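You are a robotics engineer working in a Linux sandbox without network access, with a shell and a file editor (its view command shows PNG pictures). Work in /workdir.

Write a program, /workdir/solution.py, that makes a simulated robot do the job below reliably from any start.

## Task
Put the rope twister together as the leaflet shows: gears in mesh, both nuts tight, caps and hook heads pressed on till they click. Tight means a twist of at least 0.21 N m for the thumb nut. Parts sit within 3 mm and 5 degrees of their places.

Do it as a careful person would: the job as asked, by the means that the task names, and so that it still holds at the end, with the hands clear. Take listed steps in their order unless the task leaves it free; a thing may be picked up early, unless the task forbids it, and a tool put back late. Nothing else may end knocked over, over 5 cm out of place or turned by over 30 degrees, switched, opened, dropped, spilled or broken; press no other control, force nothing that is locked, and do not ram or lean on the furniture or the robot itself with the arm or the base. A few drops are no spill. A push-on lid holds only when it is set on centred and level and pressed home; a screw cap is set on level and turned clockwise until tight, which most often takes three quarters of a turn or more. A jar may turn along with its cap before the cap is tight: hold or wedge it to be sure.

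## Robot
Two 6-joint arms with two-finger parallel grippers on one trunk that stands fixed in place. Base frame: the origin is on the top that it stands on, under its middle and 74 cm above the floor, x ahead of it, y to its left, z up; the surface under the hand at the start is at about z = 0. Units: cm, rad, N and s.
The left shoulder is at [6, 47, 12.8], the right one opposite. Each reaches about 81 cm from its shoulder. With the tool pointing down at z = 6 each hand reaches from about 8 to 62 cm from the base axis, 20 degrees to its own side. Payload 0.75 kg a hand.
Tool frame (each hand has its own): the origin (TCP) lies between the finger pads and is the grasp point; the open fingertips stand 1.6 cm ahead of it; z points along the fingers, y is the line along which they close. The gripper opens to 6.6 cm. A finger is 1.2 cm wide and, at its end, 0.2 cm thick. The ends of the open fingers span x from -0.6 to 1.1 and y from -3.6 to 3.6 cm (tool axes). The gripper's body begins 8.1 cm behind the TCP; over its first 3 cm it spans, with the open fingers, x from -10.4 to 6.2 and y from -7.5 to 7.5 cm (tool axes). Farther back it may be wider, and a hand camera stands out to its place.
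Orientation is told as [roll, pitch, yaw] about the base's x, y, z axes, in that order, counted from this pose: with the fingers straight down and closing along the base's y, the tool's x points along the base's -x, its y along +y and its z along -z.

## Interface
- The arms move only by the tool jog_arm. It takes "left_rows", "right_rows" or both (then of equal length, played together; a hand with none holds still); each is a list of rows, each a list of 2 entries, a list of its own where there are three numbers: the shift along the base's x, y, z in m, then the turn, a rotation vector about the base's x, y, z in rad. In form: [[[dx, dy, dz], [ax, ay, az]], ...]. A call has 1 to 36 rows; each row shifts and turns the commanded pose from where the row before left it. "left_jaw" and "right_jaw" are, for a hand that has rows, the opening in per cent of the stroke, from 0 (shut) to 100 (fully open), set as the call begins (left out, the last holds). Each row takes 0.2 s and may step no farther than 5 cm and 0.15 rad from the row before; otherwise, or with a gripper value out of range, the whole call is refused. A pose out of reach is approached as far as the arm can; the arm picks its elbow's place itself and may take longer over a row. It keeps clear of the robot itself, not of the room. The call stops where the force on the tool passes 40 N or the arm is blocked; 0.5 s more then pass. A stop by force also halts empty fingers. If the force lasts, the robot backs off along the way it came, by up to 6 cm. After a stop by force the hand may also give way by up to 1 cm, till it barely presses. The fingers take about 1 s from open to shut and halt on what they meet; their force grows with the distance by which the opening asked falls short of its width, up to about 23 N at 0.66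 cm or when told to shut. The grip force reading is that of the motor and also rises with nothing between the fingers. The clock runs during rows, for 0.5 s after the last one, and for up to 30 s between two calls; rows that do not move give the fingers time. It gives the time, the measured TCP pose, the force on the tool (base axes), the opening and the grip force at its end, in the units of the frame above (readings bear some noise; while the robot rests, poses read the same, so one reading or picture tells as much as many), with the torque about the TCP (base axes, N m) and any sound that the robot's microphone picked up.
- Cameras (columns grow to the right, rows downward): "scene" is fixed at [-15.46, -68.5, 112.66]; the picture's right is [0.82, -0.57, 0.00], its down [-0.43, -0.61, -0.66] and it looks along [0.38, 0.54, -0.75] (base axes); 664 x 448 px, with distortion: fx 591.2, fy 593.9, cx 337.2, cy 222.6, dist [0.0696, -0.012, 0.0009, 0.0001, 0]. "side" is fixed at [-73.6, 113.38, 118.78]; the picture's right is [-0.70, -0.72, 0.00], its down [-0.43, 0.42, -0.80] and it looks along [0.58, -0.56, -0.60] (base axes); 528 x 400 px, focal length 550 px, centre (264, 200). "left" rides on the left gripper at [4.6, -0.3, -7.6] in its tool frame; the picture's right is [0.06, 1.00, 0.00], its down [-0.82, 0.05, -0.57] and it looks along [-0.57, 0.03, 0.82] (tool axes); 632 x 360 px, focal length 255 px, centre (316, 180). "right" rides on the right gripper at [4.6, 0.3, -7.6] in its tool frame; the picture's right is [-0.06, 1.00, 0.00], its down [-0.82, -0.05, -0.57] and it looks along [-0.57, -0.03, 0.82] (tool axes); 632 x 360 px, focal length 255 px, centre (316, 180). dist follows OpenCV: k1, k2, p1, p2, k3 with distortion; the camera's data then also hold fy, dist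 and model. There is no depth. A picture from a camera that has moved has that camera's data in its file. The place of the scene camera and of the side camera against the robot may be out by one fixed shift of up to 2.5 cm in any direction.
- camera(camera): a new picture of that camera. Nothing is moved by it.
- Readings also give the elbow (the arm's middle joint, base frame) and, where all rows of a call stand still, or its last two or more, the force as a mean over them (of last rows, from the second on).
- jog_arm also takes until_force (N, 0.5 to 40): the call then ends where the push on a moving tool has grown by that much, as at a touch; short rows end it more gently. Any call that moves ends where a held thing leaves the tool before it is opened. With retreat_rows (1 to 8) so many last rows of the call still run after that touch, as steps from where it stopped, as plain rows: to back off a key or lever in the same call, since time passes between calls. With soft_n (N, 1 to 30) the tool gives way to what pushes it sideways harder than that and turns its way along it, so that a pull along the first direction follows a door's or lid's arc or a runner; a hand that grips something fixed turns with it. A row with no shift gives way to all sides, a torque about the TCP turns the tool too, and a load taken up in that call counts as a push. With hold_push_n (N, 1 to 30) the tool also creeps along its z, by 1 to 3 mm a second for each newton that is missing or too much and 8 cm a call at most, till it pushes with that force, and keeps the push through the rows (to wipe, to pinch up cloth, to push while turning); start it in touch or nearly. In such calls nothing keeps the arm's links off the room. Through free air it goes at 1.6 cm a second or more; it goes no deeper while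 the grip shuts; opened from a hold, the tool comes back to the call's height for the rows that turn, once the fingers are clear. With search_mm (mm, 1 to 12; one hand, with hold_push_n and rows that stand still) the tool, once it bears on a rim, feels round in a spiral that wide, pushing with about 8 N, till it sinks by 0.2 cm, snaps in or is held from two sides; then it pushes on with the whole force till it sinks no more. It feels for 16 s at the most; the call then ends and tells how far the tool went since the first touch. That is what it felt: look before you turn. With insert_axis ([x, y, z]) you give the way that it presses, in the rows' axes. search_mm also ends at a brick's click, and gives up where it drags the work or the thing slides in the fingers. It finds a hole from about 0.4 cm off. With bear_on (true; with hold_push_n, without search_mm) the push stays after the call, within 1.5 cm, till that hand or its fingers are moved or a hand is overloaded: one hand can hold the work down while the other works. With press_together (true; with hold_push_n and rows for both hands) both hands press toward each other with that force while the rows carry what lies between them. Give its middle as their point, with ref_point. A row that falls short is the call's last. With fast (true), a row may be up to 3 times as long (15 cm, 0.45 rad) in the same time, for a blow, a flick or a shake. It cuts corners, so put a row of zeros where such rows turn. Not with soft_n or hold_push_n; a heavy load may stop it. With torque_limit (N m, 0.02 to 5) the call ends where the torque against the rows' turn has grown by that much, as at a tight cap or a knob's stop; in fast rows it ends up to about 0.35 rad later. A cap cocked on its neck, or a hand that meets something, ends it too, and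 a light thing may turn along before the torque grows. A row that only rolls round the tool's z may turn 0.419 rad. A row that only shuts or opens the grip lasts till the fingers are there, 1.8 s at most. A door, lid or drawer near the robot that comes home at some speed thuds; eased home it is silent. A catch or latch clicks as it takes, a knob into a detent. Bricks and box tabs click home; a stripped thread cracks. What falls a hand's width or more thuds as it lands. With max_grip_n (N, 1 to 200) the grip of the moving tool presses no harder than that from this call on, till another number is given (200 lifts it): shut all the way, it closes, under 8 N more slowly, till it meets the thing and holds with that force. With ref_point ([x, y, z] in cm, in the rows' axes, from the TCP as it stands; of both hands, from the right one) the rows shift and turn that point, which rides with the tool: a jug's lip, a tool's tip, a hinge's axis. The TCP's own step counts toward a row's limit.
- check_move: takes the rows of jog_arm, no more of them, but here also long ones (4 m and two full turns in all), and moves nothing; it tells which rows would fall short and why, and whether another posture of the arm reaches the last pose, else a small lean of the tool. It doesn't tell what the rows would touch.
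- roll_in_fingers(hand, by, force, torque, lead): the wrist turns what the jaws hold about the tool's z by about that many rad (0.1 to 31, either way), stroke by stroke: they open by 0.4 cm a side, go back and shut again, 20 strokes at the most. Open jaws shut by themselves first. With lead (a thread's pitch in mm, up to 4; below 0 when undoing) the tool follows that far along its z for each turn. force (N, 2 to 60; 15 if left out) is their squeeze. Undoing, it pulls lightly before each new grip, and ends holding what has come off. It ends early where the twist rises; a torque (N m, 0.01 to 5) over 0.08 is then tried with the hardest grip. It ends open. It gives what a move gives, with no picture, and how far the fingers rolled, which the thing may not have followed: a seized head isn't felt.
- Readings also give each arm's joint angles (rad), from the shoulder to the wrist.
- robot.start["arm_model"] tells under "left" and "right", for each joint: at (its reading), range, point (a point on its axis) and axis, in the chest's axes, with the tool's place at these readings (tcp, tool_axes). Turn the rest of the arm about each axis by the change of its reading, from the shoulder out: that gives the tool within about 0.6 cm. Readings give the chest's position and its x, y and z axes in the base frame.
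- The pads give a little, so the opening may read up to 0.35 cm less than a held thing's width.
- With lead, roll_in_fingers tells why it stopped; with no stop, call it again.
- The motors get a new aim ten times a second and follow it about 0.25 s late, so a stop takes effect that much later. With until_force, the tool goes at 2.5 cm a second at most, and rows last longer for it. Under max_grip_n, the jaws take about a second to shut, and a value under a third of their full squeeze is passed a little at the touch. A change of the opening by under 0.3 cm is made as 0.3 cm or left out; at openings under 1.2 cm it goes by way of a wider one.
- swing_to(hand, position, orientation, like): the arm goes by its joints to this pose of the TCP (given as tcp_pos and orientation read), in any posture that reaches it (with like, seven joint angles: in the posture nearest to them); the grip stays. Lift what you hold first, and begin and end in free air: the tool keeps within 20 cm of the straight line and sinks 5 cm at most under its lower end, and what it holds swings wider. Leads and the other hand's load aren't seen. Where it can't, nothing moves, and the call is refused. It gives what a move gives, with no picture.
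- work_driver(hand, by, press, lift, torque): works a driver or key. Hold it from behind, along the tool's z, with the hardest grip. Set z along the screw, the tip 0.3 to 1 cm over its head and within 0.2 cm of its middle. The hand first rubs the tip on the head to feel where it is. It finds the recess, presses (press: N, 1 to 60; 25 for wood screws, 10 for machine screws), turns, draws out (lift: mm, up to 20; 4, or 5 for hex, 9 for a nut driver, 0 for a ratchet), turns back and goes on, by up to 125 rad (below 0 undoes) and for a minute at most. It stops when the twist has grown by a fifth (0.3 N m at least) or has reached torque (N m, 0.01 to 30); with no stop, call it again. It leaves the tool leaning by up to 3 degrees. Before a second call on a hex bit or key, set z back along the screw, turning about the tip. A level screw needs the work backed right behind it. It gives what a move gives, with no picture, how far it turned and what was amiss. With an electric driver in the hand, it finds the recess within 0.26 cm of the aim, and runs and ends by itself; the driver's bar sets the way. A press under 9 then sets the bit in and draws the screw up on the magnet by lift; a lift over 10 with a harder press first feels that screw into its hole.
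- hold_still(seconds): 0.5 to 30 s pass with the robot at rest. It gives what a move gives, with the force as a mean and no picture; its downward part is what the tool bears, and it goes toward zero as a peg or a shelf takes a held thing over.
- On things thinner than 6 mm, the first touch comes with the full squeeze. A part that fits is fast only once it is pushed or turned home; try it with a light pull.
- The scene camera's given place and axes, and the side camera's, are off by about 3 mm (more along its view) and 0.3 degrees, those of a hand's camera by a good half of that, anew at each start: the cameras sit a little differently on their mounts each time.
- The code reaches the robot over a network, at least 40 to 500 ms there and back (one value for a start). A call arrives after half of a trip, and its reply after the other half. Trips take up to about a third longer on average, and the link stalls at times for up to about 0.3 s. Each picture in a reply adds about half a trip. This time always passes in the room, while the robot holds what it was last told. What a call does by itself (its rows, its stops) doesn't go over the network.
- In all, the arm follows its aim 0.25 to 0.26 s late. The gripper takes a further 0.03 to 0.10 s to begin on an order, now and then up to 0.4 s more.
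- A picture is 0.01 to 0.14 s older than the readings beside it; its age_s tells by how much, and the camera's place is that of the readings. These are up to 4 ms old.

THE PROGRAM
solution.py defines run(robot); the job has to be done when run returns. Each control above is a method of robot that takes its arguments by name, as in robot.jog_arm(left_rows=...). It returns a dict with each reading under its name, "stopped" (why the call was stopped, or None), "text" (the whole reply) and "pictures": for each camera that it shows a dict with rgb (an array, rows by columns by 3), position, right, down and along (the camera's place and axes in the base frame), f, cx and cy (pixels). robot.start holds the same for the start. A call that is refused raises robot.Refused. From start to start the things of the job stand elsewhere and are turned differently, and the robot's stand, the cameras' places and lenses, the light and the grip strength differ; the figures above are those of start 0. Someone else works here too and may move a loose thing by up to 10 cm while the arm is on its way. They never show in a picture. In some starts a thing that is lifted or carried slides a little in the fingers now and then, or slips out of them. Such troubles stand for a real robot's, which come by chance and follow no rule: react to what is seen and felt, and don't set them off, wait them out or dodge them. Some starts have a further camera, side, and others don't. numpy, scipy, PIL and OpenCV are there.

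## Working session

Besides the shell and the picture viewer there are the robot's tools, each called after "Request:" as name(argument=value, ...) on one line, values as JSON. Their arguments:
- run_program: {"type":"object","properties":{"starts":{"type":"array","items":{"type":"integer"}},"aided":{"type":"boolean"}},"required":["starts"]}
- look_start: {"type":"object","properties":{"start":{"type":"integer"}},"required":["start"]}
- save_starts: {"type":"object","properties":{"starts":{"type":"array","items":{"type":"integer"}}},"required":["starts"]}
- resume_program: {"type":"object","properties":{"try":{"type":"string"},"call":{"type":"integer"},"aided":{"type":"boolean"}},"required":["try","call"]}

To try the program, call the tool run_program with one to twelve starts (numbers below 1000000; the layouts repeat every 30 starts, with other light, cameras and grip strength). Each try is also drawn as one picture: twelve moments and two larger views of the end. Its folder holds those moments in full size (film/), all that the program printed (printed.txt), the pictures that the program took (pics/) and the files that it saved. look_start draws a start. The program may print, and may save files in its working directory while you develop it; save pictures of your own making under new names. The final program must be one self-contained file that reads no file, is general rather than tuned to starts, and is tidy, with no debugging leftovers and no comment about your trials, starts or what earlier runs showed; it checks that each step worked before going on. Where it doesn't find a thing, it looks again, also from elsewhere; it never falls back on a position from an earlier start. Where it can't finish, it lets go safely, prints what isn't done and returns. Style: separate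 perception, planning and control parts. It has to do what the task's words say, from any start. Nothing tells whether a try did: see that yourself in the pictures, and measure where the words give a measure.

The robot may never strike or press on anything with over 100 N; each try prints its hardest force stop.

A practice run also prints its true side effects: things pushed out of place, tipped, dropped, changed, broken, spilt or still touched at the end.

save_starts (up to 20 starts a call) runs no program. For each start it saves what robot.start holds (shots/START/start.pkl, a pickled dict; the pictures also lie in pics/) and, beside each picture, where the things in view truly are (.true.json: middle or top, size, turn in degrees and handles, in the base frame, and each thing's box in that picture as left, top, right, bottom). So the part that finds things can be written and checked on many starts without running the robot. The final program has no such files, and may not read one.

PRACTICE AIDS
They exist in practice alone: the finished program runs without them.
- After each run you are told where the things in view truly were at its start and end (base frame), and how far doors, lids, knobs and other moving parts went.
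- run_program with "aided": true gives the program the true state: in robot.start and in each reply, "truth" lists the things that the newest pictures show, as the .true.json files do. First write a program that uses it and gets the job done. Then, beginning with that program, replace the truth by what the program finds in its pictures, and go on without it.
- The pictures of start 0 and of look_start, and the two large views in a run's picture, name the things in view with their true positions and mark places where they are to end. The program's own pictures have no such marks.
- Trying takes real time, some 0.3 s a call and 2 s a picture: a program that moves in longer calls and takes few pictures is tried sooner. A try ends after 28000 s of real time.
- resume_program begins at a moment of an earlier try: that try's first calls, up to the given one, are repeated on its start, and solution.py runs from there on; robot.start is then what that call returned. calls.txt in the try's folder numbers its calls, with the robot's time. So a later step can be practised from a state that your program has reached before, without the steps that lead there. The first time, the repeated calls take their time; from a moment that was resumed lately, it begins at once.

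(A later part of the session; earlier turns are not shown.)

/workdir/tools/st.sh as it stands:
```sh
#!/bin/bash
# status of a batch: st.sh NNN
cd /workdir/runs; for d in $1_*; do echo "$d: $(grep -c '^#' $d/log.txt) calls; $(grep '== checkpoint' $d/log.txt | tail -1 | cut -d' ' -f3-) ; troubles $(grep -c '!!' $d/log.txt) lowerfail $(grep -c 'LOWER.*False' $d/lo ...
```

Request:
run_program(starts=[3,4,5,6,7,8,9,10,11,12], aided=true)

```text
start 3: the program ran to its end; ended at 1169 s after 691 calls; force stops 6, the hardest at 50 N; side effects: none; picture: runs/026_start3/film.png
truly, at the start (base frame, cm): centre gear middle [2.2, 32.9, 1.7], turned -110.0 degrees; crank gear middle [17.6, -1.3, 3.2], turned -166.0 degrees; horseshoe plate middle [29.8, 49.8, 0.5], turned -142.0 degrees; small gear middle [14.5, 10.5, 2.0], turned 75.0 degrees; small gear middle [39.5, 2.0, 2.0], turned 94.0 degrees; small gear middle [27.6, -10.9, 2.0], turned -167.0 degrees; plate spacer middle [33.1, 31.4, 0.7], turned 29.0 degrees; plate spacer middle [13.3, 33.9, 0.7], turned 126.0 degrees; hook head middle [20.2, 12.0, 2.1], turned -43.0 degrees; hook head middle [20.5, 32.5, 2.1], turned -165.0 degrees; hook head middle [38.7, -10.4, 2.1], turned 96.0 degrees; thumb nut middle [14.8, 17.9, 0.9], turned -124.0 degrees; axle cap middle [26.5, 32.9, 0.8], turned 153.0 degrees; thumb nut middle [17.8, -17.0, 0.9], turned -44.0 degrees; axle cap middle [51.9, -9.2, 0.8], turned -38.0 degrees; dowel blank middle [42.0, -47.7, 2.8], turned -90.0 degrees
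truly, at the end (base frame, cm): centre gear middle [29.5, 19.8, 3.5], turned 62.0 degrees; crank gear middle [29.2, 13.2, 5.0], turned 135.0 degrees; horseshoe plate middle [29.6, 20.7, 3.6], turned -89.0 degrees; small gear middle [34.0, 17.2, 3.8], turned 142.0 degrees; small gear middle [29.5, 24.9, 3.8], turned -55.0 degrees; small gear middle [25.0, 17.1, 3.8], turned -103.0 degrees; plate spacer middle [25.0, 22.3, 2.4], turned 60.0 degrees; plate spacer middle [34.0, 22.3, 2.4], turned 36.0 degrees; hook head middle [25.1, 17.1, 6.7], turned -101.0 degrees; hook head middle [34.1, 17.2, 6.6], turned -147.0 degrees; hook head middle [29.5, 24.9, 6.6], turned 133.0 degrees; thumb nut middle [34.0, 22.4, 5.0], turned 38.0 degrees; axle cap middle [29.5, 19.8, 6.1], turned -176.0 degrees; thumb nut middle [25.0, 22.4, 5.0], turned 80.0 degrees; axle cap middle [29.5, 13.0, 6.1], turned 7.0 degrees; guide bridge middle [26.5, -25.8, 1.1], turned -90.0 degrees

start 4: the program ran to its end; ended at 1571 s after 907 calls; force stops 0; side effects: none; picture: runs/026_start4/film.png
truly, at the start (base frame, cm): centre gear middle [21.7, 34.4, 1.7], turned 113.0 degrees; crank gear middle [19.7, 18.6, 3.2], turned 27.0 degrees; horseshoe plate middle [38.2, 34.5, 0.5], turned 79.0 degrees; small gear middle [30.1, -21.2, 2.0], turned 66.0 degrees; small gear middle [54.5, -21.0, 2.0], turned -41.0 degrees; small gear middle [38.8, -5.1, 2.0], turned 105.0 degrees; plate spacer middle [22.4, 10.8, 0.7], turned 74.0 degrees; plate spacer middle [46.5, 21.4, 0.7], turned 109.0 degrees; hook head middle [34.3, 46.9, 2.1], turned 124.0 degrees; hook head middle [25.5, 44.3, 2.1], turned 122.0 degrees; hook head middle [46.9, -6.3, 2.1], turned 17.0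 degrees; thumb nut middle [29.1, -8.1, 0.9], turned -53.0 degrees; axle cap middle [47.3, 2.1, 0.8], turned 30.0 degrees; thumb nut middle [20.8, 2.3, 0.9], turned 124.0 degrees; axle cap middle [25.6, -3.5, 0.8], turned 97.0 degrees; dowel blank middle [47.0, -52.7, 2.8], turned -90.0 degrees
truly, at the end (base frame, cm): centre gear middle [34.5, 14.8, 3.5], turned 69.0 degrees; crank gear middle [34.4, 7.6, 5.0], turned -100.0 degrees; horseshoe plate middle [34.5, 15.8, 3.6], turned -90.0 degrees; small gear middle [39.0, 12.2, 3.8], turned 176.0 degrees; small gear middle [30.0, 12.2, 3.8], turned 11.0 degrees; small gear middle [34.5, 20.0, 3.8], turned 155.0 degrees; plate spacer middle [39.0, 17.4, 2.4], turned -13.0 degrees; plate spacer middle [30.0, 17.4, 2.4], turned 31.0 degrees; hook head middle [39.0, 12.2, 6.7], turned -1.0 degrees; hook head middle [34.5, 20.0, 6.7], turned 89.0 degrees; hook head middle [30.0, 12.2, 6.6], turned -1.0 degrees; thumb nut middle [30.0, 17.3, 5.0], turned 20.0 degrees; axle cap middle [34.5, 7.9, 6.1], turned 59.0 degrees; thumb nut middle [39.0, 17.3, 5.0], turned -97.0 degrees; axle cap middle [34.5, 14.8, 6.1], turned 82.0 degrees; guide bridge middle [31.5, -30.8, 1.1], turned -90.0 degrees

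start 5: the program ran to its end; ended at 1493 s after 852 calls; force stops 1, the hardest at 40 N; side effects: none; picture: runs/026_start5/film.png
truly, at the start (base frame, cm): centre gear middle [23.3, 31.3, 1.7], turned 105.0 degrees; crank gear middle [18.8, -11.7, 3.2], turned 154.0 degrees; horseshoe plate middle [43.5, 33.7, 0.5], turned -90.0 degrees; small gear middle [51.2, -19.8, 2.0], turned -13.0 degrees; small gear middle [16.1, 2.3, 2.0], turned -95.0 degrees; small gear middle [39.4, -14.4, 2.0], turned -130.0 degrees; plate spacer middle [27.5, 43.8, 0.7], turned -35.0 degrees; plate spacer middle [15.5, 27.9, 0.7], turned -78.0 degrees; hook head middle [32.9, 41.9, 2.1], turned 6.0 degrees; hook head middle [47.7, 7.9, 2.1], turned -106.0 degrees; hook head middle [45.1, 22.0, 2.1], turned -26.0 degrees; thumb nut middle [20.4, 17.3, 0.9], turned 175.0 degrees; axle cap middle [28.5, 39.6, 0.8], turned 98.0 degrees; thumb nut middle [38.1, -4.1, 0.9], turned -118.0 degrees; axle cap middle [10.7, 0.8, 0.8], turned 164.0 degrees; dowel blank middle [47.0, -52.7, 2.8], turned -90.0 degrees
truly, at the end (base frame, cm): centre gear middle [34.5, 14.8, 3.5], turned 105.0 degrees; crank gear middle [34.2, 7.8, 5.0], turned -161.0 degrees; horseshoe plate middle [34.5, 15.7, 3.6], turned -90.0 degrees; small gear middle [30.0, 12.1, 3.8], turned -162.0 degrees; small gear middle [39.0, 12.1, 3.8], turned -177.0 degrees; small gear middle [34.5, 19.9, 3.8], turned 169.0 degrees; plate spacer middle [29.9, 17.4, 2.4], turned -36.0 degrees; plate spacer middle [38.9, 17.3, 2.4], turned -159.0 degrees; hook head middle [39.0, 12.1, 6.6], turned -69.0 degrees; hook head middle [30.0, 12.1, 6.6], turned 44.0 degrees; hook head middle [34.5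, 19.9, 6.6], turned 110.0 degrees; thumb nut middle [39.0, 17.3, 5.0], turned -43.0 degrees; axle cap middle [34.5, 14.8, 6.1], turned -21.0 degrees; thumb nut middle [30.0, 17.3, 5.0], turned -105.0 degrees; axle cap middle [34.5, 8.0, 6.1], turned 0.0 degrees; guide bridge middle [31.5, -30.8, 1.1], turned -90.0 degrees

start 6: the program ran to its end; ended at 1347 s after 685 calls; force stops 0; side effects: none; picture: runs/026_start6/film.png
truly, at the start (base frame, cm): centre gear middle [21.3, 37.4, 1.7], turned 155.0 degrees; crank gear middle [15.8, 17.3, 3.2], turned 69.0 degrees; horseshoe plate middle [41.2, 35.0, 0.5], turned -92.0 degrees; small gear middle [38.0, -22.1, 2.0], turned -51.0 degrees; small gear middle [25.9, -4.9, 2.0], turned -10.0 degrees; small gear middle [18.4, 6.3, 2.0], turned -1.0 degrees; plate spacer middle [30.6, 45.7, 0.7], turned 150.0 degrees; plate spacer middle [27.2, 25.3, 0.7], turned -145.0 degrees; hook head middle [46.2, 4.6, 2.1], turned -159.0 degrees; hook head middle [29.1, 36.0, 2.1], turned -177.0 degrees; hook head middle [26.1, 0.4, 2.1], turned -111.0 degrees; thumb nut middle [21.3, 0.5, 0.9], turned -94.0 degrees; axle cap middle [33.3, -0.1, 0.8], turned -164.0 degrees; thumb nut middle [36.7, -6.5, 0.9], turned -137.0 degrees; axle cap middle [41.7, -6.5, 0.8], turned 180.0 degrees; dowel blank middle [47.0, -52.7, 2.8], turned -90.0 degrees
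truly, at the end (base frame, cm): centre gear middle [34.5, 14.8, 3.5], turned 96.0 degrees; crank gear middle [34.5, 7.6, 5.0], turned -84.0 degrees; horseshoe plate middle [34.5, 15.8, 3.6], turned -90.0 degrees; small gear middle [30.0, 12.2, 3.8], turned 40.0 degrees; small gear middle [34.5, 20.0, 3.8], turned -121.0 degrees; small gear middle [39.0, 12.2, 3.8], turned 20.0 degrees; plate spacer middle [39.0, 17.3, 2.4], turned 1.0 degrees; plate spacer middle [30.0, 17.4, 2.4], turned -102.0 degrees; hook head middle [30.0, 12.2, 6.7], turned -101.0 degrees; hook head middle [39.0, 12.2, 6.6], turned 147.0 degrees; hook head middle [34.5, 20.0, 6.7], turned -124.0 degrees; thumb nut middle [39.0, 17.3, 5.0], turned 40.0 degrees; axle cap middle [34.5, 14.8, 6.1], turned -164.0 degrees; thumb nut middle [30.0, 17.3, 5.0], turned -23.0 degrees; axle cap middle [34.5, 7.9, 6.1], turned -166.0 degrees; guide bridge middle [31.5, -30.8, 1.1], turned -90.0 degrees

start 7: the program ran to its end; ended at 1322 s after 713 calls; force stops 0; side effects: none; picture: runs/026_start7/film.png
truly, at the start (base frame, cm): centre gear middle [15.3, 32.8, 1.7], turned 100.0 degrees; crank gear middle [25.1, -4.9, 3.2], turned 139.0 degrees; horseshoe plate middle [40.9, 35.2, 0.5], turned -83.0 degrees; small gear middle [22.6, 18.1, 2.0], turned -51.0 degrees; small gear middle [42.5, -18.4, 2.0], turned -105.0 degrees; small gear middle [57.4, -16.9, 2.0], turned 102.0 degrees; plate spacer middle [17.2, 10.3, 0.7], turned 116.0 degrees; plate spacer middle [11.5, 11.5, 0.7], turned -41.0 degrees; hook head middle [45.4, 23.4, 2.1], turned -80.0 degrees; hook head middle [24.5, 38.4, 2.1], turned 155.0 degrees; hook head middle [41.6, -2.2, 2.1], turned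 -18.0 degrees; thumb nut middle [31.4, -14.6, 0.9], turned -34.0 degrees; axle cap middle [52.1, -14.5, 0.8], turned -86.0 degrees; thumb nut middle [41.8, -11.9, 0.9], turned -82.0 degrees; axle cap middle [37.5, -7.1, 0.8], turned 124.0 degrees; dowel blank middle [47.0, -52.7, 2.8], turned -90.0 degrees
truly, at the end (base frame, cm): centre gear middle [34.5, 14.8, 3.5], turned 179.0 degrees; crank gear middle [34.2, 7.8, 5.0], turned -154.0 degrees; horseshoe plate middle [34.6, 15.7, 3.6], turned -90.0 degrees; small gear middle [39.0, 12.1, 3.8], turned -161.0 degrees; small gear middle [34.5, 20.0, 3.8], turned 174.0 degrees; small gear middle [30.0, 12.2, 3.8], turned 35.0 degrees; plate spacer middle [30.0, 17.4, 2.4], turned 160.0 degrees; plate spacer middle [39.1, 17.3, 2.4], turned -101.0 degrees; hook head middle [34.5, 20.0, 6.6], turned 45.0 degrees; hook head middle [39.1, 12.2, 6.6], turned 135.0 degrees; hook head middle [30.0, 12.2, 6.6], turned 103.0 degrees; thumb nut middle [39.0, 17.3, 5.0], turned 83.0 degrees; axle cap middle [34.5, 8.0, 6.1], turned -86.0 degrees; thumb nut middle [30.0, 17.3, 5.0], turned 93.0 degrees; axle cap middle [34.5, 14.7, 6.1], turned 124.0 degrees; guide bridge middle [31.5, -30.8, 1.1], turned -90.0 degrees

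start 8: the program ran to its end; ended at 1426 s after 739 calls; force stops 2, the hardest at 43 N; side effects: none; picture: runs/026_start8/film.png
truly, at the start (base frame, cm): centre gear middle [22.5, 27.2, 1.7], turned -126.0 degrees; crank gear middle [23.9, -2.2, 3.2], turned 138.0 degrees; horseshoe plate middle [44.5, 40.3, 0.5], turned 133.0 degrees; small gear middle [29.2, -11.9, 2.0], turned 68.0 degrees; small gear middle [42.3, -14.1, 2.0], turned 41.0 degrees; small gear middle [32.9, -20.9, 2.0], turned 111.0 degrees; plate spacer middle [8.0, 33.5, 0.7], turned -172.0 degrees; plate spacer middle [22.8, 16.6, 0.7], turned -171.0 degrees; hook head middle [30.9, 33.6, 2.1], turned -178.0 degrees; hook head middle [32.0, 26.7, 2.1], turned -148.0 degrees; hook head middle [42.1, -2.1, 2.1], turned -3.0 degrees; thumb nut middle [37.9, -4.4, 0.9], turned -9.0 degrees; axle cap middle [35.9, -14.6, 0.8], turned 167.0 degrees; thumb nut middle [18.2, 13.6, 0.9], turned -164.0 degrees; axle cap middle [13.2, -2.4, 0.8], turned 118.0 degrees; dowel blank middle [47.0, -52.7, 2.8], turned -90.0 degrees
truly, at the end (base frame, cm): centre gear middle [34.5, 14.8, 3.5], turned -175.0 degrees; crank gear middle [34.6, 7.6, 5.0], turned -76.0 degrees; horseshoe plate middle [34.6, 15.7, 3.6], turned -90.0 degrees; small gear middle [39.0, 12.2, 3.8], turned 139.0 degrees; small gear middle [30.0, 12.2, 3.8], turned 114.0 degrees; small gear middle [34.5, 20.0, 3.8], turned 165.0 degrees; plate spacer middle [30.0, 17.4, 2.4], turned -112.0 degrees; plate spacer middle [39.1, 17.4, 2.4], turned 85.0 degrees; hook head middle [39.0, 12.2, 6.7], turned 32.0 degrees; hook head middle [34.6, 20.0, 6.6], turned 167.0 degrees; hook head middle [30.0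, 12.1, 6.6], turned 111.0 degrees; thumb nut middle [30.0, 17.3, 5.0], turned 166.0 degrees; axle cap middle [34.5, 7.9, 6.1], turned 151.0 degrees; thumb nut middle [39.0, 17.3, 5.0], turned -9.0 degrees; axle cap middle [34.5, 14.8, 6.1], turned 148.0 degrees; guide bridge middle [31.5, -30.8, 1.1], turned -90.0 degrees

start 9: the program ran to its end; ended at 2071 s after 1078 calls; force stops 1, the hardest at 46 N; side effects: none; picture: runs/026_start9/film.png
truly, at the start (base frame, cm): centre gear middle [14.6, 24.8, 1.7], turned 32.0 degrees; crank gear middle [40.0, -9.6, 3.2], turned -142.0 degrees; horseshoe plate middle [22.5, 43.2, 0.5], turned 98.0 degrees; small gear middle [37.5, -20.7, 2.0], turned 108.0 degrees; small gear middle [28.7, -4.0, 2.0], turned 69.0 degrees; small gear middle [30.5, -19.2, 2.0], turned 3.0 degrees; plate spacer middle [25.9, 33.6, 0.7], turned 105.0 degrees; plate spacer middle [47.1, 13.0, 0.7], turned -71.0 degrees; hook head middle [35.0, 32.9, 2.1], turned 174.0 degrees; hook head middle [43.2, 42.8, 2.1], turned -118.0 degrees; hook head middle [48.2, -10.7, 2.1], turned 11.0 degrees; thumb nut middle [16.1, 13.3, 0.9], turned 52.0 degrees; axle cap middle [46.5, 1.6, 0.8], turned 137.0 degrees; thumb nut middle [24.0, 16.3, 0.9], turned 154.0 degrees; axle cap middle [22.9, 2.8, 0.8], turned 72.0 degrees; dowel blank middle [47.0, -52.7, 2.8], turned -90.0 degrees
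truly, at the end (base frame, cm): centre gear middle [34.5, 14.8, 3.5], turned -150.0 degrees; crank gear middle [34.4, 8.3, 5.0], turned 99.0 degrees; horseshoe plate middle [34.5, 15.8, 3.6], turned -90.0 degrees; small gear middle [30.0, 12.2, 3.8], turned -168.0 degrees; small gear middle [41.5, 10.7, 3.8], turned -140.0 degrees; small gear middle [34.5, 20.0, 3.8], turned 72.0 degrees; plate spacer middle [39.0, 17.3, 2.4], turned -16.0 degrees; plate spacer middle [30.0, 17.4, 2.4], turned -131.0 degrees; hook head middle [35.4, 12.9, 4.0], turned 106.0 degrees; hook head middle [38.1, 11.3, 5.4], turned 133.0 degrees; hook head middle [35.3, 9.2, 6.4], turned -42.0 degrees; thumb nut middle [39.0, 17.3, 5.0], turned -143.0 degrees; axle cap middle [34.5, 7.9, 6.1], turned 137.0 degrees; thumb nut middle [30.0, 17.3, 5.0], turned -126.0 degrees; axle cap middle [34.5, 14.7, 6.1], turned 87.0 degrees; guide bridge middle [31.5, -30.8, 1.1], turned -90.0 degrees
Stopped: the hook head would not go home (no hook head is to be seen within reach). Not fitted: hook head, hook head, hook head.

start 10: the program ran to its end; ended at 488 s after 288 calls; force stops 0; side effects: none; picture: runs/026_start10/film.png
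truly, at the start (base frame, cm): centre gear middle [37.3, 32.8, 1.7], turned 131.0 degrees; crank gear middle [13.8, -11.7, 3.2], turned -30.0 degrees; horseshoe plate middle [37.0, 47.3, 0.5], turned -1.0 degrees; small gear middle [9.9, 17.5, 2.0], turned 112.0 degrees; small gear middle [24.1, -5.6, 2.0], turned -55.0 degrees; small gear middle [15.1, 8.9, 2.0], turned -107.0 degrees; plate spacer middle [13.3, 26.6, 0.7], turned -108.0 degrees; plate spacer middle [18.9, 43.7, 0.7], turned -125.0 degrees; hook head middle [17.3, 15.5, 2.1], turned 120.0 degrees; hook head middle [36.1, -0.6, 2.1], turned -174.0 degrees; hook head middle [24.9, -14.0, 2.1], turned 140.0 degrees; thumb nut middle [44.9, -15.3, 0.9], turned -42.0 degrees; axle cap middle [32.2, -14.0, 0.8], turned -133.0 degrees; thumb nut middle [37.2, -6.2, 0.9], turned -27.0 degrees; axle cap middle [38.7, 4.9, 0.8], turned -120.0 degrees; dowel blank middle [42.0, -47.7, 2.8], turned -90.0 degrees
truly, at the end (base frame, cm): centre gear middle [29.5, 19.7, 3.5], turned 75.0 degrees; crank gear middle [29.5, 12.6, 5.0], turned -84.0 degrees; horseshoe plate middle [37.0, 47.3, 0.5], turned -1.0 degrees; small gear middle [34.0, 17.2, 3.8], turned 163.0 degrees; small gear middle [25.0, 17.1, 3.8], turned 177.0 degrees; small gear middle [29.5, 24.9, 3.8], turned -168.0 degrees; plate spacer middle [34.0, 22.3, 2.5], turned -168.0 degrees; plate spacer middle [18.9, 43.7, 0.7], turned -125.0 degrees; hook head middle [17.3, 15.5, 2.1], turned 120.0 degrees; hook head middle [36.1, -0.6, 2.1], turned -174.0 degrees; hook head middle [24.9, -14.0, 2.1], turned 140.0 degrees; thumb nut middle [44.9, -15.3, 0.9], turned -42.0 degrees; axle cap middle [32.2, -14.0, 0.8], turned -133.0 degrees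; thumb nut middle [37.2, -6.2, 0.9], turned -27.0 degrees; axle cap middle [38.7, 4.9, 0.8], turned -120.0 degrees; guide bridge middle [26.5, -25.8, 1.1], turned -90.0 degrees
Stopped: a move of the left arm was refused. Not fitted: spacer, horseshoe plate, thumb nut, thumb nut, axle cap, axle cap, hook head, hook head, hook head.
le "/workdir/src/m_arm.py", line 156, in relax
    self.play([self.near_joints(1.0)])
    ~~~~~~~~~^^^^^^^^^^^^^^^^^^^^^^^^^
  File "/workdir/src/m_arm.py", line 65, in play
    raise Trouble(f"a move of the {self.hand} arm was refused") from refusal
core.Trouble: a move of the left arm was refused

start 11: the program ran to its end; ended at 1310 s after 705 calls; force stops 0; side effects: none; picture: runs/026_start11/film.png
truly, at the start (base frame, cm): centre gear middle [25.3, 39.6, 1.7], turned -53.0 degrees; crank gear middle [44.4, 28.5, 3.2], turned 67.0 degrees; horseshoe plate middle [49.6, 46.7, 0.5], turned 107.0 degrees; small gear middle [32.1, -20.9, 2.0], turned 96.0 degrees; small gear middle [21.0, -10.4, 2.0], turned -178.0 degrees; small gear middle [46.2, -12.4, 2.0], turned -111.0 degrees; plate spacer middle [8.4, 34.7, 0.7], turned 69.0 degrees; plate spacer middle [47.6, 13.9, 0.7], turned 173.0 degrees; hook head middle [17.1, 16.5, 2.1], turned -1.0 degrees; hook head middle [15.0, 9.7, 2.1], turned -168.0 degrees; hook head middle [16.3, -0.8, 2.1], turned -24.0 degrees; thumb nut middle [21.0, 5.4, 0.9], turned -56.0 degrees; axle cap middle [46.9, -17.3, 0.8], turned -87.0 degrees; thumb nut middle [48.2, -5.2, 0.9], turned 151.0 degrees; axle cap middle [58.1, -14.1, 0.8], turned -113.0 degrees; guide bridge middle [31.5, -30.8, 1.1], turned -90.0 degrees
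truly, at the end (base frame, cm): centre gear middle [34.5, 14.7, 3.5], turned -50.0 degrees; crank gear middle [34.1, 8.0, 5.0], turned 168.0 degrees; horseshoe plate middle [34.6, 15.7, 3.6], turned -90.0 degrees; small gear middle [34.5, 20.0, 3.8], turned -25.0 degrees; small gear middle [39.0, 12.2, 3.8], turned 42.0 degrees; small gear middle [30.0, 12.2, 3.8], turned 96.0 degrees; plate spacer middle [29.9, 17.4, 2.4], turned 144.0 degrees; plate spacer middle [39.0, 17.3, 2.4], turned -5.0 degrees; hook head middle [30.1, 12.1, 6.6], turned -46.0 degrees; hook head middle [39.0, 12.2, 6.6], turned -114.0 degrees; hook head middle [34.5, 20.0, 6.7], turned -36.0 degrees; thumb nut middle [39.0, 17.3, 5.0], turned 110.0 degrees; axle cap middle [34.5, 14.7, 6.1], turned -87.0 degrees; thumb nut middle [30.0, 17.3, 5.0], turned -81.0 degrees; axle cap middle [34.5, 8.0, 6.1], turned -175.0 degrees; guide bridge middle [31.5, -30.8, 1.1], turned -90.0 degrees

start 12: the program ran to its end; ended at 1366 s after 702 calls; force stops 1, the hardest at 41 N; side effects: none; picture: runs/026_start12/film.png
truly, at the start (base frame, cm): centre gear middle [20.3, 8.9, 1.7], turned -37.0 degrees; crank gear middle [25.1, -5.1, 3.2], turned 173.0 degrees; horseshoe plate middle [37.3, 39.2, 0.5], turned -126.0 degrees; small gear middle [51.6, -21.1, 2.0], turned 135.0 degrees; small gear middle [43.8, -4.8, 2.0], turned -154.0 degrees; small gear middle [46.8, 25.7, 2.0], turned -123.0 degrees; plate spacer middle [20.0, 21.9, 0.7], turned -61.0 degrees; plate spacer middle [36.8, 26.4, 0.7], turned 143.0 degrees; hook head middle [12.7, 28.7, 2.1], turned 107.0 degrees; hook head middle [46.0, 14.7, 2.1], turned -101.0 degrees; hook head middle [15.7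, 20.2, 2.1], turned -112.0 degrees; thumb nut middle [29.1, -13.3, 0.9], turned -172.0 degrees; axle cap middle [47.7, 2.3, 0.8], turned -104.0 degrees; thumb nut middle [16.2, -7.5, 0.9], turned -42.0 degrees; axle cap middle [40.8, -22.3, 0.8], turned -166.0 degrees; guide bridge middle [31.5, -30.7, 1.1], turned -90.0 degrees
truly, at the end (base frame, cm): centre gear middle [34.5, 14.8, 3.5], turned 52.0 degrees; crank gear middle [34.2, 7.7, 5.0], turned -146.0 degrees; horseshoe plate middle [34.5, 15.8, 3.6], turned -90.0 degrees; small gear middle [30.0, 12.2, 3.8], turned 49.0 degrees; small gear middle [34.5, 20.0, 3.8], turned 107.0 degrees; small gear middle [39.0, 12.2, 3.8], turned 122.0 degrees; plate spacer middle [30.0, 17.4, 2.4], turned -76.0 degrees; plate spacer middle [39.0, 17.3, 2.4], turned -111.0 degrees; hook head middle [34.5, 20.0, 6.6], turned -148.0 degrees; hook head middle [30.0, 12.2, 6.6], turned 0.0 degrees; hook head middle [39.0, 12.1, 6.7], turned -67.0 degrees; thumb nut middle [30.0, 17.4, 5.0], turned -23.0 degrees; axle cap middle [34.5, 8.0, 6.1], turned -44.0 degrees; thumb nut middle [39.0, 17.4, 5.0], turned 145.0 degrees; axle cap middle [34.5, 14.8, 6.1], turned -122.0 degrees; guide bridge middle [31.5, -30.7, 1.1], turned -90.0 degrees
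```

```bash
cd /workdir; bash tools/st.sh 026; grep -n '!!' runs/026_*/log.txt | cut -c1-200; grep -n -B12 -A2 'REFUSED' runs/026_start10/log.txt | cut -c1-260 | head -60
```

```text
026_start10: 179 calls; 276 filled 6 spacer real 491 cpu 37 ; troubles 4 lowerfail 0 stocks 2 5
026_start11: 504 calls; 704 filled 15 hook head real 1452 cpu 57 ; troubles 0 lowerfail 0 stocks 1 
026_start12: 510 calls; 701 filled 15 hook head real 1529 cpu 56 ; troubles 0 lowerfail 0 stocks 1 
026_start3: 511 calls; 690 filled 15 hook head real 1441 cpu 53 ; troubles 3 lowerfail 0 stocks 1 
026_start4: 692 calls; 906 filled 15 hook head real 1900 cpu 65 ; troubles 1 lowerfail 0 stocks 2 
026_start5: 662 calls; 851 filled 15 hook head real 2020 cpu 54 ; troubles 0 lowerfail 0 stocks 1 
026_start6: 490 calls; 684 filled 15 hook head real 1497 cpu 51 ; troubles 0 lowerfail 1 stocks 1 
026_start7: 513 calls; 712 filled 15 hook head real 1420 cpu 56 ; troubles 0 lowerfail 1 stocks 1 
026_start8: 534 calls; 738 filled 15 hook head real 1460 cpu 58 ; troubles 4 lowerfail 0 stocks 1 
026_start9: 713 calls; 566 filled 12 axle cap real 1199 cpu 50 ; troubles 9 lowerfail 6 stocks 10 
runs/026_start10/log.txt:120:!! TROUBLE a part is not where it should be
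runs/026_start10/log.txt:395:!! TROUBLE the fingers did not get round the spacer
runs/026_start10/log.txt:397:!! TROUBLE a move of the left arm was refused
runs/026_start10/log.txt:399:!! TROUBLE a move of the left arm was refused
runs/026_start3/log.txt:447:!! TROUBLE the left arm was stopped near its goal
runs/026_start3/log.txt:471:!! TROUBLE the left arm was stopped near its goal
runs/026_start3/log.txt:504:!! TROUBLE the left arm was stopped near its goal
runs/026_start4/log.txt:122:!! TROUBLE a part is not where it should be
runs/026_start8/log.txt:405:!! TROUBLE the fingers did not get round the spacer
runs/026_start8/log.txt:431:!! TROUBLE the fingers did not get round the spacer
runs/026_start8/log.txt:448:!! TROUBLE the fingers did not get round the spacer
runs/026_start8/log.txt:773:!! TROUBLE the left arm was stopped near its goal
runs/026_start9/log.txt:577:!! TROUBLE the left arm was stopped near its goal
runs/026_start9/log.txt:1259:!! TROUBLE no hook head is to be seen within reach
runs/026_start9/log.txt:1299:!! TROUBLE no hook head is to be seen within reach
runs/026_start9/log.txt:1339:!! TROUBLE no hook head is to be seen within reach
runs/026_start9/log.txt:1379:!! TROUBLE no hook head is to be seen within reach
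runs/026_start9/log.txt:1418:!! TROUBLE no hook head is to be seen within reach
runs/026_start9/log.txt:1458:!! TROUBLE no hook head is to be seen within reach
runs/026_start9/log.txt:1499:!! TROUBLE no hook head is to be seen within reach
runs/026_start9/log.txt:1506:!! TROUBLE the hook head would not go home (no hook head is to be seen within reach)
384-# 281 t482 jog_ l 10 [-0.72  0.05 -3.47]  -> [19.77, 43.14, 7.09] F [-2.2, -0.4, 2.4] op 3.35  left hand out of reach, approached as far as the arm can: row 2 (row 2: the arm would meet the robot's body; short by 0.4 cm and 0.017 rad)
385-   miss (6.1 -0.7 33.0|-9 -41 1) 0.29
386-# 282 t483 jog_ l 10 [-0.63  0.09 -3.28]  -> [19.76, 43.15, 7.07] F [-2.8, -0.3, 2.4] op 3.35  left hand out of reach, approached as far as the arm can: row 4 (row 4: the arm would meet the robot's body; short by 1.1 cm and 0.035 rad)
387-   miss (6.0 -0.6 32.8|-9 -40 1) 0.29
388-# 283 t485 jog_ l 10 [-0.62  0.08 -3.26]  -> [19.74, 43.14, 7.06] F [-1.7, 1.6, 3.2] op 3.35  left hand out of reach, approached as far as the arm can: row 2 (row 2: the arm would meet the robot's body; short by 0.3 cm and 0.017 rad)
389-   miss (5.8 -0.6 32.8|-9 -40 1) 0.29
390-# 284 t486 jog_ l 10 [-0.61  0.08 -3.26]  -> [19.72, 43.11, 7.05] F [-2.7, 2.3, 2.3] op 3.35  left hand out of reach, approached as far as the arm can: row 4 (row 4: the arm would meet the robot's body; short by 1.0 cm and 0.035 rad)
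391-   miss (5.5 -1.1 32.6|-9 -38 -2) 0.29
392-# 285 t487 jog_ l 9 [-0.04  0.03 -5.12]  -> [19.72, 43.11, 7.04] F [-2.5, 1.8, 1.6] op 3.35  left hand out of reach, approached as far as the arm can: row 1 (row 1: the arm would meet the robot's body; short by 0.6 cm and 0.0 rad)
393-   descended (5.4 -1.1 51.2|-9 -38 -2) 0.27
394-  sight l (0.0 -0.0 0.1|-0 -0 0)
395-!! TROUBLE the fingers did not get round the spacer
396:# 287 jog_arm REFUSED row 1 steps farther than a row can; nothing moved
397-!! TROUBLE a move of the left arm was refused
398:# 288 jog_arm REFUSED row 1 steps farther than a row can; nothing moved
399-!! TROUBLE a move of the left arm was refused
400-Traceback (most recent call last):
```

```bash
cd /workdir; cat src/h_plan.py
```

```text
# ======================================================================================
# Planning
# ======================================================================================

GRIP_CENTRE = np.array([0.3, 0.0, 1.63])
HEADINGS = np.arange(24) * np.pi / 12
LEANS = (0.0, 0.2, -0.2, 0.35, -0.35, 0.5, 0.62, 0.75)
OPENING_MARGIN, RELEASE_MARGIN = 1.6, 0.7
CRUISING_HEIGHTS = (7.5, 10.5, 14.0)
OPEN_AIR = {"left": (26, 24), "right": (26, -14)}

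# A view is the camera's distance and the hand's lean, spin and sideways lean; on the table, a spot comes first.
BASE_VIEWS = {
    "left": [(25, 0.45, 2.2), (22, 0.1, 1.5, 0.2), (21, 0, 0.7, -0.25), (19, 0, 0.6), (25, -0.2, 0),
             (21, 0.3, -0.3, 0.3), (19, 0, -0.6), (22, 0, -1.3), (24, 0.4, -2, -0.2)],
    "right": [(32, 0.3, 0), (26, 0.5, 0.4, 0.2), (28, 0.8, 1.6), (22, 0.7, 0), (26, 0.6, -0.9, -0.2), (27, 0.9, -2.2)]}
VIEWS_ROUND_BASE = [((0, 2), 31, 0, 0), ((0, -8), 32, 0.4, -2.4)]
TABLE_VIEWS = {
    "left": [((16, 10), 34, 0.4, -2.5), ((10, 29), 32, 0, -2.5), ((24, 44), 34, 0.1, -2.5), ((42, 40), 34, 0.35, -2.5),
             ((38, 42), 32, -0.2, 0), ((20, 22), 32, -0.2, 0), ((46, 16), 34, 0.3, 0)],
    "right": [((14, -8), 34, 0.4, -2.5), ((30, -12), 34, 0.4, -2.5), ((42, -6), 34, 0.7, -2.5),
              ((50, -17), 34, 0.6, -2.5), ((56, -14), 34, 0.3, 0), ((60, -3), 36, 0.5, 0), ((34, -12), 32, 0, 0)]}


@dataclass(frozen=True, eq=False)
class Seat:
    """A part's place on the base, with the heights of its foot over the base's top: when it is
    home, when it meets its pin, and when it has slid on as far as it goes without force."""
    kind: Kind
    place: np.ndarray
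    home: float
    entry: float
    rest: float


CENTRE = np.zeros(2)
SEATS = (Seat(CENTRE_GEAR, CENTRE, 0.0, AXLE_HEIGHT, 0.0),
         *(Seat(SMALL_GEAR, pin, 0.0, PIN_HEIGHT, 0.0) for pin in SHORT_PINS),
         Seat(CRANK_GEAR, CRANK_AXLE, 0.0, AXLE_HEIGHT, 0.0),
         *(Seat(SPACER, stud, 0.0, STUD_HEIGHT, 0.0) for stud in STUDS),
         Seat(HORSESHOE, CENTRE, 1.3, SMALL_GEAR.top, 1.3),
         *(Seat(NUT, stud, 2.3, STUD_HEIGHT, 3.0) for stud in STUDS),
         *(Seat(CAP, axle, 3.5, AXLE_HEIGHT, 3.9) for axle in (CENTRE, CRANK_AXLE)),
         *(Seat(HOOK, pin, 2.75, SMALL_GEAR.top, 3.3) for pin in SHORT_PINS))


def seat_pose(seat, bench, yaw=0.0):
    return upright(*apply(bench.base, [*seat.place, seat.home]), yaw)


def hand_pose(position, heading, lean=0.0, spin=0.0, aside=0.0):
    """The fingers point down, lean out along the heading and aside of it, and are spun about their axis."""
    return pose(turn(UP * heading) @ turn([aside, -lean, 0]) @ turn(UP * spin) @ FINGERS_DOWN, position)


PARKS = {"left": hand_pose([28, 40, 22], -0.2), "right": hand_pose([30, -36, 22], 0.4)}
FINGER_VIEWS = {"left": hand_pose([24, 24, 22], -0.9), "right": hand_pose([24, -12, 22], 1.0)}
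BASE_SEARCH = [(33, 15, 0), (34, 26, 0), (34, 4, 0), (22, 20, 0), (22, 6, 0)]


def viewpoint(arm, target, distance, lean, spin, aside=0.0):
    """The tool's pose from which the camera has the target in the free upper part of its picture."""
    mount = arm.calibration.mount()
    rotation = hand_pose(np.zeros(3), bearing(arm.chain.shoulder, target), lean, spin, aside)[:3, :3]
    return pose(rotation, target - rotation @ apply(mount, distance * unit(np.array([0, -0.2, 1]))))


def hold_at(point, spin, lean=0.0, centre=GRIP_CENTRE):
    """The tool's pose, in a part's frame, that has its fingertips at a point of the part."""
    rotation = hand_pose(np.zeros(3), spin, lean)[:3, :3]
    return pose(rotation, point + UP * 0.5 * abs(np.sin(lean)) - rotation @ centre)


def hold_of(kind, spin, lean=0.0):
    """A nut is held on the axis of the wrist, so that the wrist can turn it."""
    return hold_at(kind.grip, spin, lean, GRIP_CENTRE * (kind is not NUT, 1, 1))


def spins_of(kind):
    """The headings of the hand, in a part's frame, at which the fingers can close on it."""
    if kind is CRANK_GEAR:
        return np.array([0, -0.25, 0.25, np.pi, np.pi - 0.25, np.pi + 0.25])
    if kind is NUT:
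        return np.pi / 2 + np.arange(10) * np.pi / 5
    return np.array([-np.pi / 2, np.pi / 2]) if kind is HORSESHOE else HEADINGS


@lru_cache(maxsize=None)
def hand_points(opening):
    """Points on the outside of the fingers and the gripper's body, in the tool's frame."""
    sections = np.array([[1.63, 0.2, -0.2, 1.0], [0.8, 0.55, -0.45, 1.05], [0, 0.95, -0.7, 1.15], [-1, 1.4, -1.1, 1.35],
                         [-2, 1.85, -1.5, 1.55], [-3.5, 2.45, -2.0, 1.85], [-4.7, 4.2, -2.9, 2.9]])
    finger = np.array([[x, y, z] for z, thickness, back, front in sections
                       for x in (back, (back + front) / 2, front) for y in (0.15 * thickness, thickness)])
    body = [[x, y, z] for z in (-8.1, -13) for x, reach in ((-10.4, 2.5), (-7, 2.5), (-3, 7.5), (0, 7.5), (3, 7.5))
            for y in (-reach, 0, reach)]
    return np.vstack([*on_fingers(finger, opening), body, [[6.2, y, -7.0] for y in (-1.5, 1.5)]])


class Room:
    """How far points are, sideways, from all that stands on the table and is about as high as they are."""

    HEADROOM = 0.2

    def __init__(self, bench, apart=None):
        heights = bench.ground.copy()
        things = [thing for thing in bench.loose + bench.fitted if thing is not apart]
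        for shape, placed in [(BASE, bench.base)] + [(thing.kind.bulk, thing.pose) for thing in things]:
            for solid in shape.solids:
                corners = apply(placed, np.vstack([np.c_[solid.outline, np.full(len(solid.outline), z)]
                                                   for z in (solid.high, solid.low)]))
                cells = np.rint((corners[:, :2] - TableMap.CORNER) / TableMap.CELL * 16).astype(np.int32)[:, ::-1]
                outline = cells[:len(solid.outline)] if tilt_of(placed) < 0.2 else cv2.convexHull(cells.copy())
                mask = cv2.fillPoly(np.zeros(heights.shape, np.uint8), [np.ascontiguousarray(outline)], 1, shift=4)
                heights = np.maximum(heights, mask * round(corners[:, 2].max(), 1))
        self.levels = np.unique(heights)
        taken = [(heights > level).astype(np.uint8) for level in self.levels]
        self.fields = np.array([np.clip(TableMap.CELL * signed_distance(mask), -9, 9) for mask in taken])

    def at(self, points):
        level = np.searchsorted(self.levels, points[..., 2] - self.HEADROOM, side="right") - 1
        return self.fields[(np.maximum(level, 0), *TableMap.cells(points[..., :2]))]

    def around(self, tool, opening):
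        """The least room that the hand has at a pose; its body also has to stay off the table."""
        points = apply(tool, hand_points(round(opening, 1)))
        return min(self.at(points).min(), points[-32:, 2].min() - 1.5)


def strain(arm, tool, room, opening, roll=0.0):
    """How awkward a pose is for an arm that wants its wrist near a roll; infinite if it is impossible."""
    joints = arm.calibration.rough_solve(tool)
    stretch = arm.calibration.stretch(raised(tool, 6))
    space = -1 if joints is None or stretch > 0.985 else room.around(tool, opening)
    if space < 0.1:
        return np.inf
    return 2.5 * max(1.3 - space, 0) ** 2 + 20 * max(stretch - 0.93, 0) + 0.06 * abs(joints[5] - roll)


@dataclass(eq=False)
class Grasp:
    """A way to pick a part up. With a spot, the part is only brought there, to be picked up again."""
    thing: Thing
    arm: "Arm"
    hold: np.ndarray
    cost: float
    spot: np.ndarray = None


def grasps(thing, arm, room, leans):
    kind, found = thing.kind, []
    for lean in leans:
        for spin in spins_of(kind):
            hold = hold_of(kind, spin, lean)
            cost = strain(arm, thing.pose @ hold, room, kind.width + OPENING_MARGIN) + abs(lean) + 0.3 * (lean < 0)
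            found.append(Grasp(thing, arm, hold, cost + 2.0 * (kind is CRANK_GEAR and np.cos(spin) < 0)))
    return sorted((grasp for grasp in found if np.isfinite(grasp.cost)), key=lambda grasp: grasp.cost)


def plan_spot(kind, arm, hold, start, fitter, bench, room):
    """The cost and the pose of a free place where an arm can set a part down for the fitting arm."""
    xy = TableMap.XY[::4, ::4].reshape(-1, 2)
    space = room.at(np.c_[xy, np.zeros(len(xy))]) - kind.shape.radius
    away = np.linalg.norm(xy - fitter.chain.shoulder[:2], axis=1)
    own = np.linalg.norm(xy - arm.chain.shoulder[:2], axis=1) - arm.chain.hand_length * np.sin(tilt_of(-hold))
    costs = (0.3 * np.maximum(3.5 - space, 0) ** 2 + 0.015 * np.linalg.norm(xy - start, axis=1)
             + 0.015 * np.linalg.norm(xy - bench.base[:2, 3], axis=1) + 0.1 * np.maximum(np.maximum(away, own) - 50, 0))
    costs[(space < 1.4) | (away > 54.5) | (own > 55) | (away < 22) | ~bench.bare[TableMap.cells(xy)]] = np.inf
    for i in np.argsort(costs)[:40]:
        yaws = bearing(arm.chain.shoulder, xy[i]) - heading_of(hold) + HEADINGS
        places = [upright(*xy[i], 0, yaw) for yaw in yaws] * np.isfinite(costs[i]).item()
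        strains = [strain(arm, place @ hold, room, kind.width + OPENING_MARGIN) for place in places]
        for j in np.argsort(strains)[:4]:
            onward = grasps(Thing(kind, places[j]), fitter, room, (0.0,)) if strains[j] < 1.5 else []
            if onward and onward[0].cost < 1.5:
                return costs[i] + strains[j] + onward[0].cost, places[j]
    return np.inf, None


def plan_grasp(seat, thing, fitter, helper, bench, shunned=()):
    """The best way to get a part to its seat, or None. Shunned are the hand's poses that did not work."""
    room = Room(bench, thing)

    def fresh(options):
        return [option for option in options if not any(
            norm(difference(thing.pose @ option.hold, tool) * (1, 1, 1, 4, 4, 2)) < 1 for tool in shunned)]
    direct = next((option for option in fresh(grasps(thing, fitter, room, (0.0,)))
                   if plan_seating(seat, option.hold, fitter, bench, room) is not None), None)
    if direct and direct.cost < 1.2:
        return direct
    best = direct
    for arm in (helper, fitter):
        options = fresh(grasps(thing, arm, room, LEANS))
        for option in {round(tilt_of(option.hold), 2): option for option in options[::-1]}.values():
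            if best is None or option.cost + 1 < best.cost:
                cost, spot = plan_spot(thing.kind, arm, option.hold, thing.xy, fitter, bench, room)
                if spot is not None and (best is None or option.cost + cost + 1 < best.cost):
                    best = Grasp(thing, arm, option.hold, option.cost + cost + 1, spot)
    return best


def seat_yaws(seat, bench):
    """The yaws at which a part may go onto its seat: in mesh, and with the crank out of the way."""
    kind, along = seat.kind, yaw_of(bench.base)
    if kind is HORSESHOE:
        return [along + np.pi]
    if not kind.teeth or kind is CENTRE_GEAR:
        return HEADINGS
    centre_gear = bench.fitted_one(CENTRE_GEAR)
    towards = bearing(centre_gear.xy, apply(bench.base, [*seat.place, 0]))
    rolled = CENTRE_GEAR.teeth / kind.teeth * (yaw_of(centre_gear.pose) - towards)
    yaws = towards + np.pi - rolled + (np.arange(kind.teeth) + 0.5) * 2 * np.pi / kind.teeth
    return yaws[np.abs(wrap(yaws - along)) < 0.45] if kind is CRANK_GEAR else yaws


def plan_seating(seat, hold, arm, bench, room):
    """The pose on its seat for a part that is held in this way, or None."""
    targets = [seat_pose(seat, bench, yaw) for yaw in seat_yaws(seat, bench)]
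    roll = 2.5 if seat.kind is NUT else 0.0
    strains = [strain(arm, raised(target, 0.3) @ hold, room, seat.kind.width + RELEASE_MARGIN, roll) for target in targets]
    return targets[np.argmin(strains)] if np.isfinite(min(strains)) else None


def plan_hover(seat, height, arm, bench, room, opening, headings=HEADINGS, roll=0.0):
    """The easiest upright pose of the hand with its fingertips at a height over a part's foot when it is home."""
    tools = [seat_pose(seat, bench) @ hold_at(UP * height, heading) for heading in headings]
    return min(tools, key=lambda tool: strain(arm, tool, room, opening, roll))


def pulled_in(arm, tool):
    """A pose, moved towards the arm's shoulder as far as is needed to reach it."""
    step = upright(*polar(0.5, bearing(tool[:3, 3], arm.chain.shoulder)))
    for _ in range(60):
        if arm.calibration.stretch(tool) < 0.985:
            break
        tool = step @ tool
    return tool


def plan_route(arm, goal, room):
    """The poses that lead to a goal over all that stands on the table, with what the hand holds."""
    points, shoulder = hand_points(round(arm.opening, 1)), arm.chain.shoulder
    if arm.load:
        rim = np.c_[polar(arm.load.kind.shape.radius, HEADINGS), np.zeros(len(HEADINGS))]
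        points = np.vstack([points, apply(arm.load.pose, rim)])

    def lifted(tool, height):
        return pulled_in(arm, raised(tool, max(height - apply(tool, points)[:, 2].min(), 0)))

    def swung(tool):
        swing = bearing(shoulder, OPEN_AIR[arm.hand]) - bearing(shoulder, tool[:3, 3])
        return pose(turn(UP * swing) @ tool[:3, :3], (*OPEN_AIR[arm.hand], tool[2, 3]))

    def clearance(route):
        corners = [arm.calibration.solve(tool) for tool in route]
        if any(joints is None for joints in corners):
            return -np.inf
        tools = [arm.calibration.tool(a + share * (b - a))
                 for a, b in zip(corners, corners[1:]) for share in np.linspace(0.05, 0.95, 14)]
        return min(room.at(apply(tool, points) - UP).min() for tool in tools)

    tried = []
    for detour in (False, True):
        for height in CRUISING_HEIGHTS:
            first, last = lifted(arm.tool, height), lifted(goal, height)
            route = [first] + [swung(first), swung(last)] * detour + [last]
            tried.append((clearance(route), route + [goal]))
            if tried[-1][0] > 1.5:
                return tried[-1][1]
    return max(tried, key=lambda trial: trial[0])[1]


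def survey_poses(arm, bench, room, round_number):
    """The poses from which an arm's camera sees its share of the table; they differ from round to round."""
    shift = polar(3.5 * (round_number > 0), 2.4 * round_number)
    views = TABLE_VIEWS[arm.hand]
    if arm.hand == "left":
        views = [(bench.base[:2, 3] + offset, *view) for offset, *view in VIEWS_ROUND_BASE] + views
    poses = [pulled_in(arm, viewpoint(arm, np.r_[xy + shift, 0], *view)) for xy, *view in views]
    return [tool for tool in poses if arm.calibration.solve(tool) is not None and room.around(tool, 6.6) > 1.5]
```

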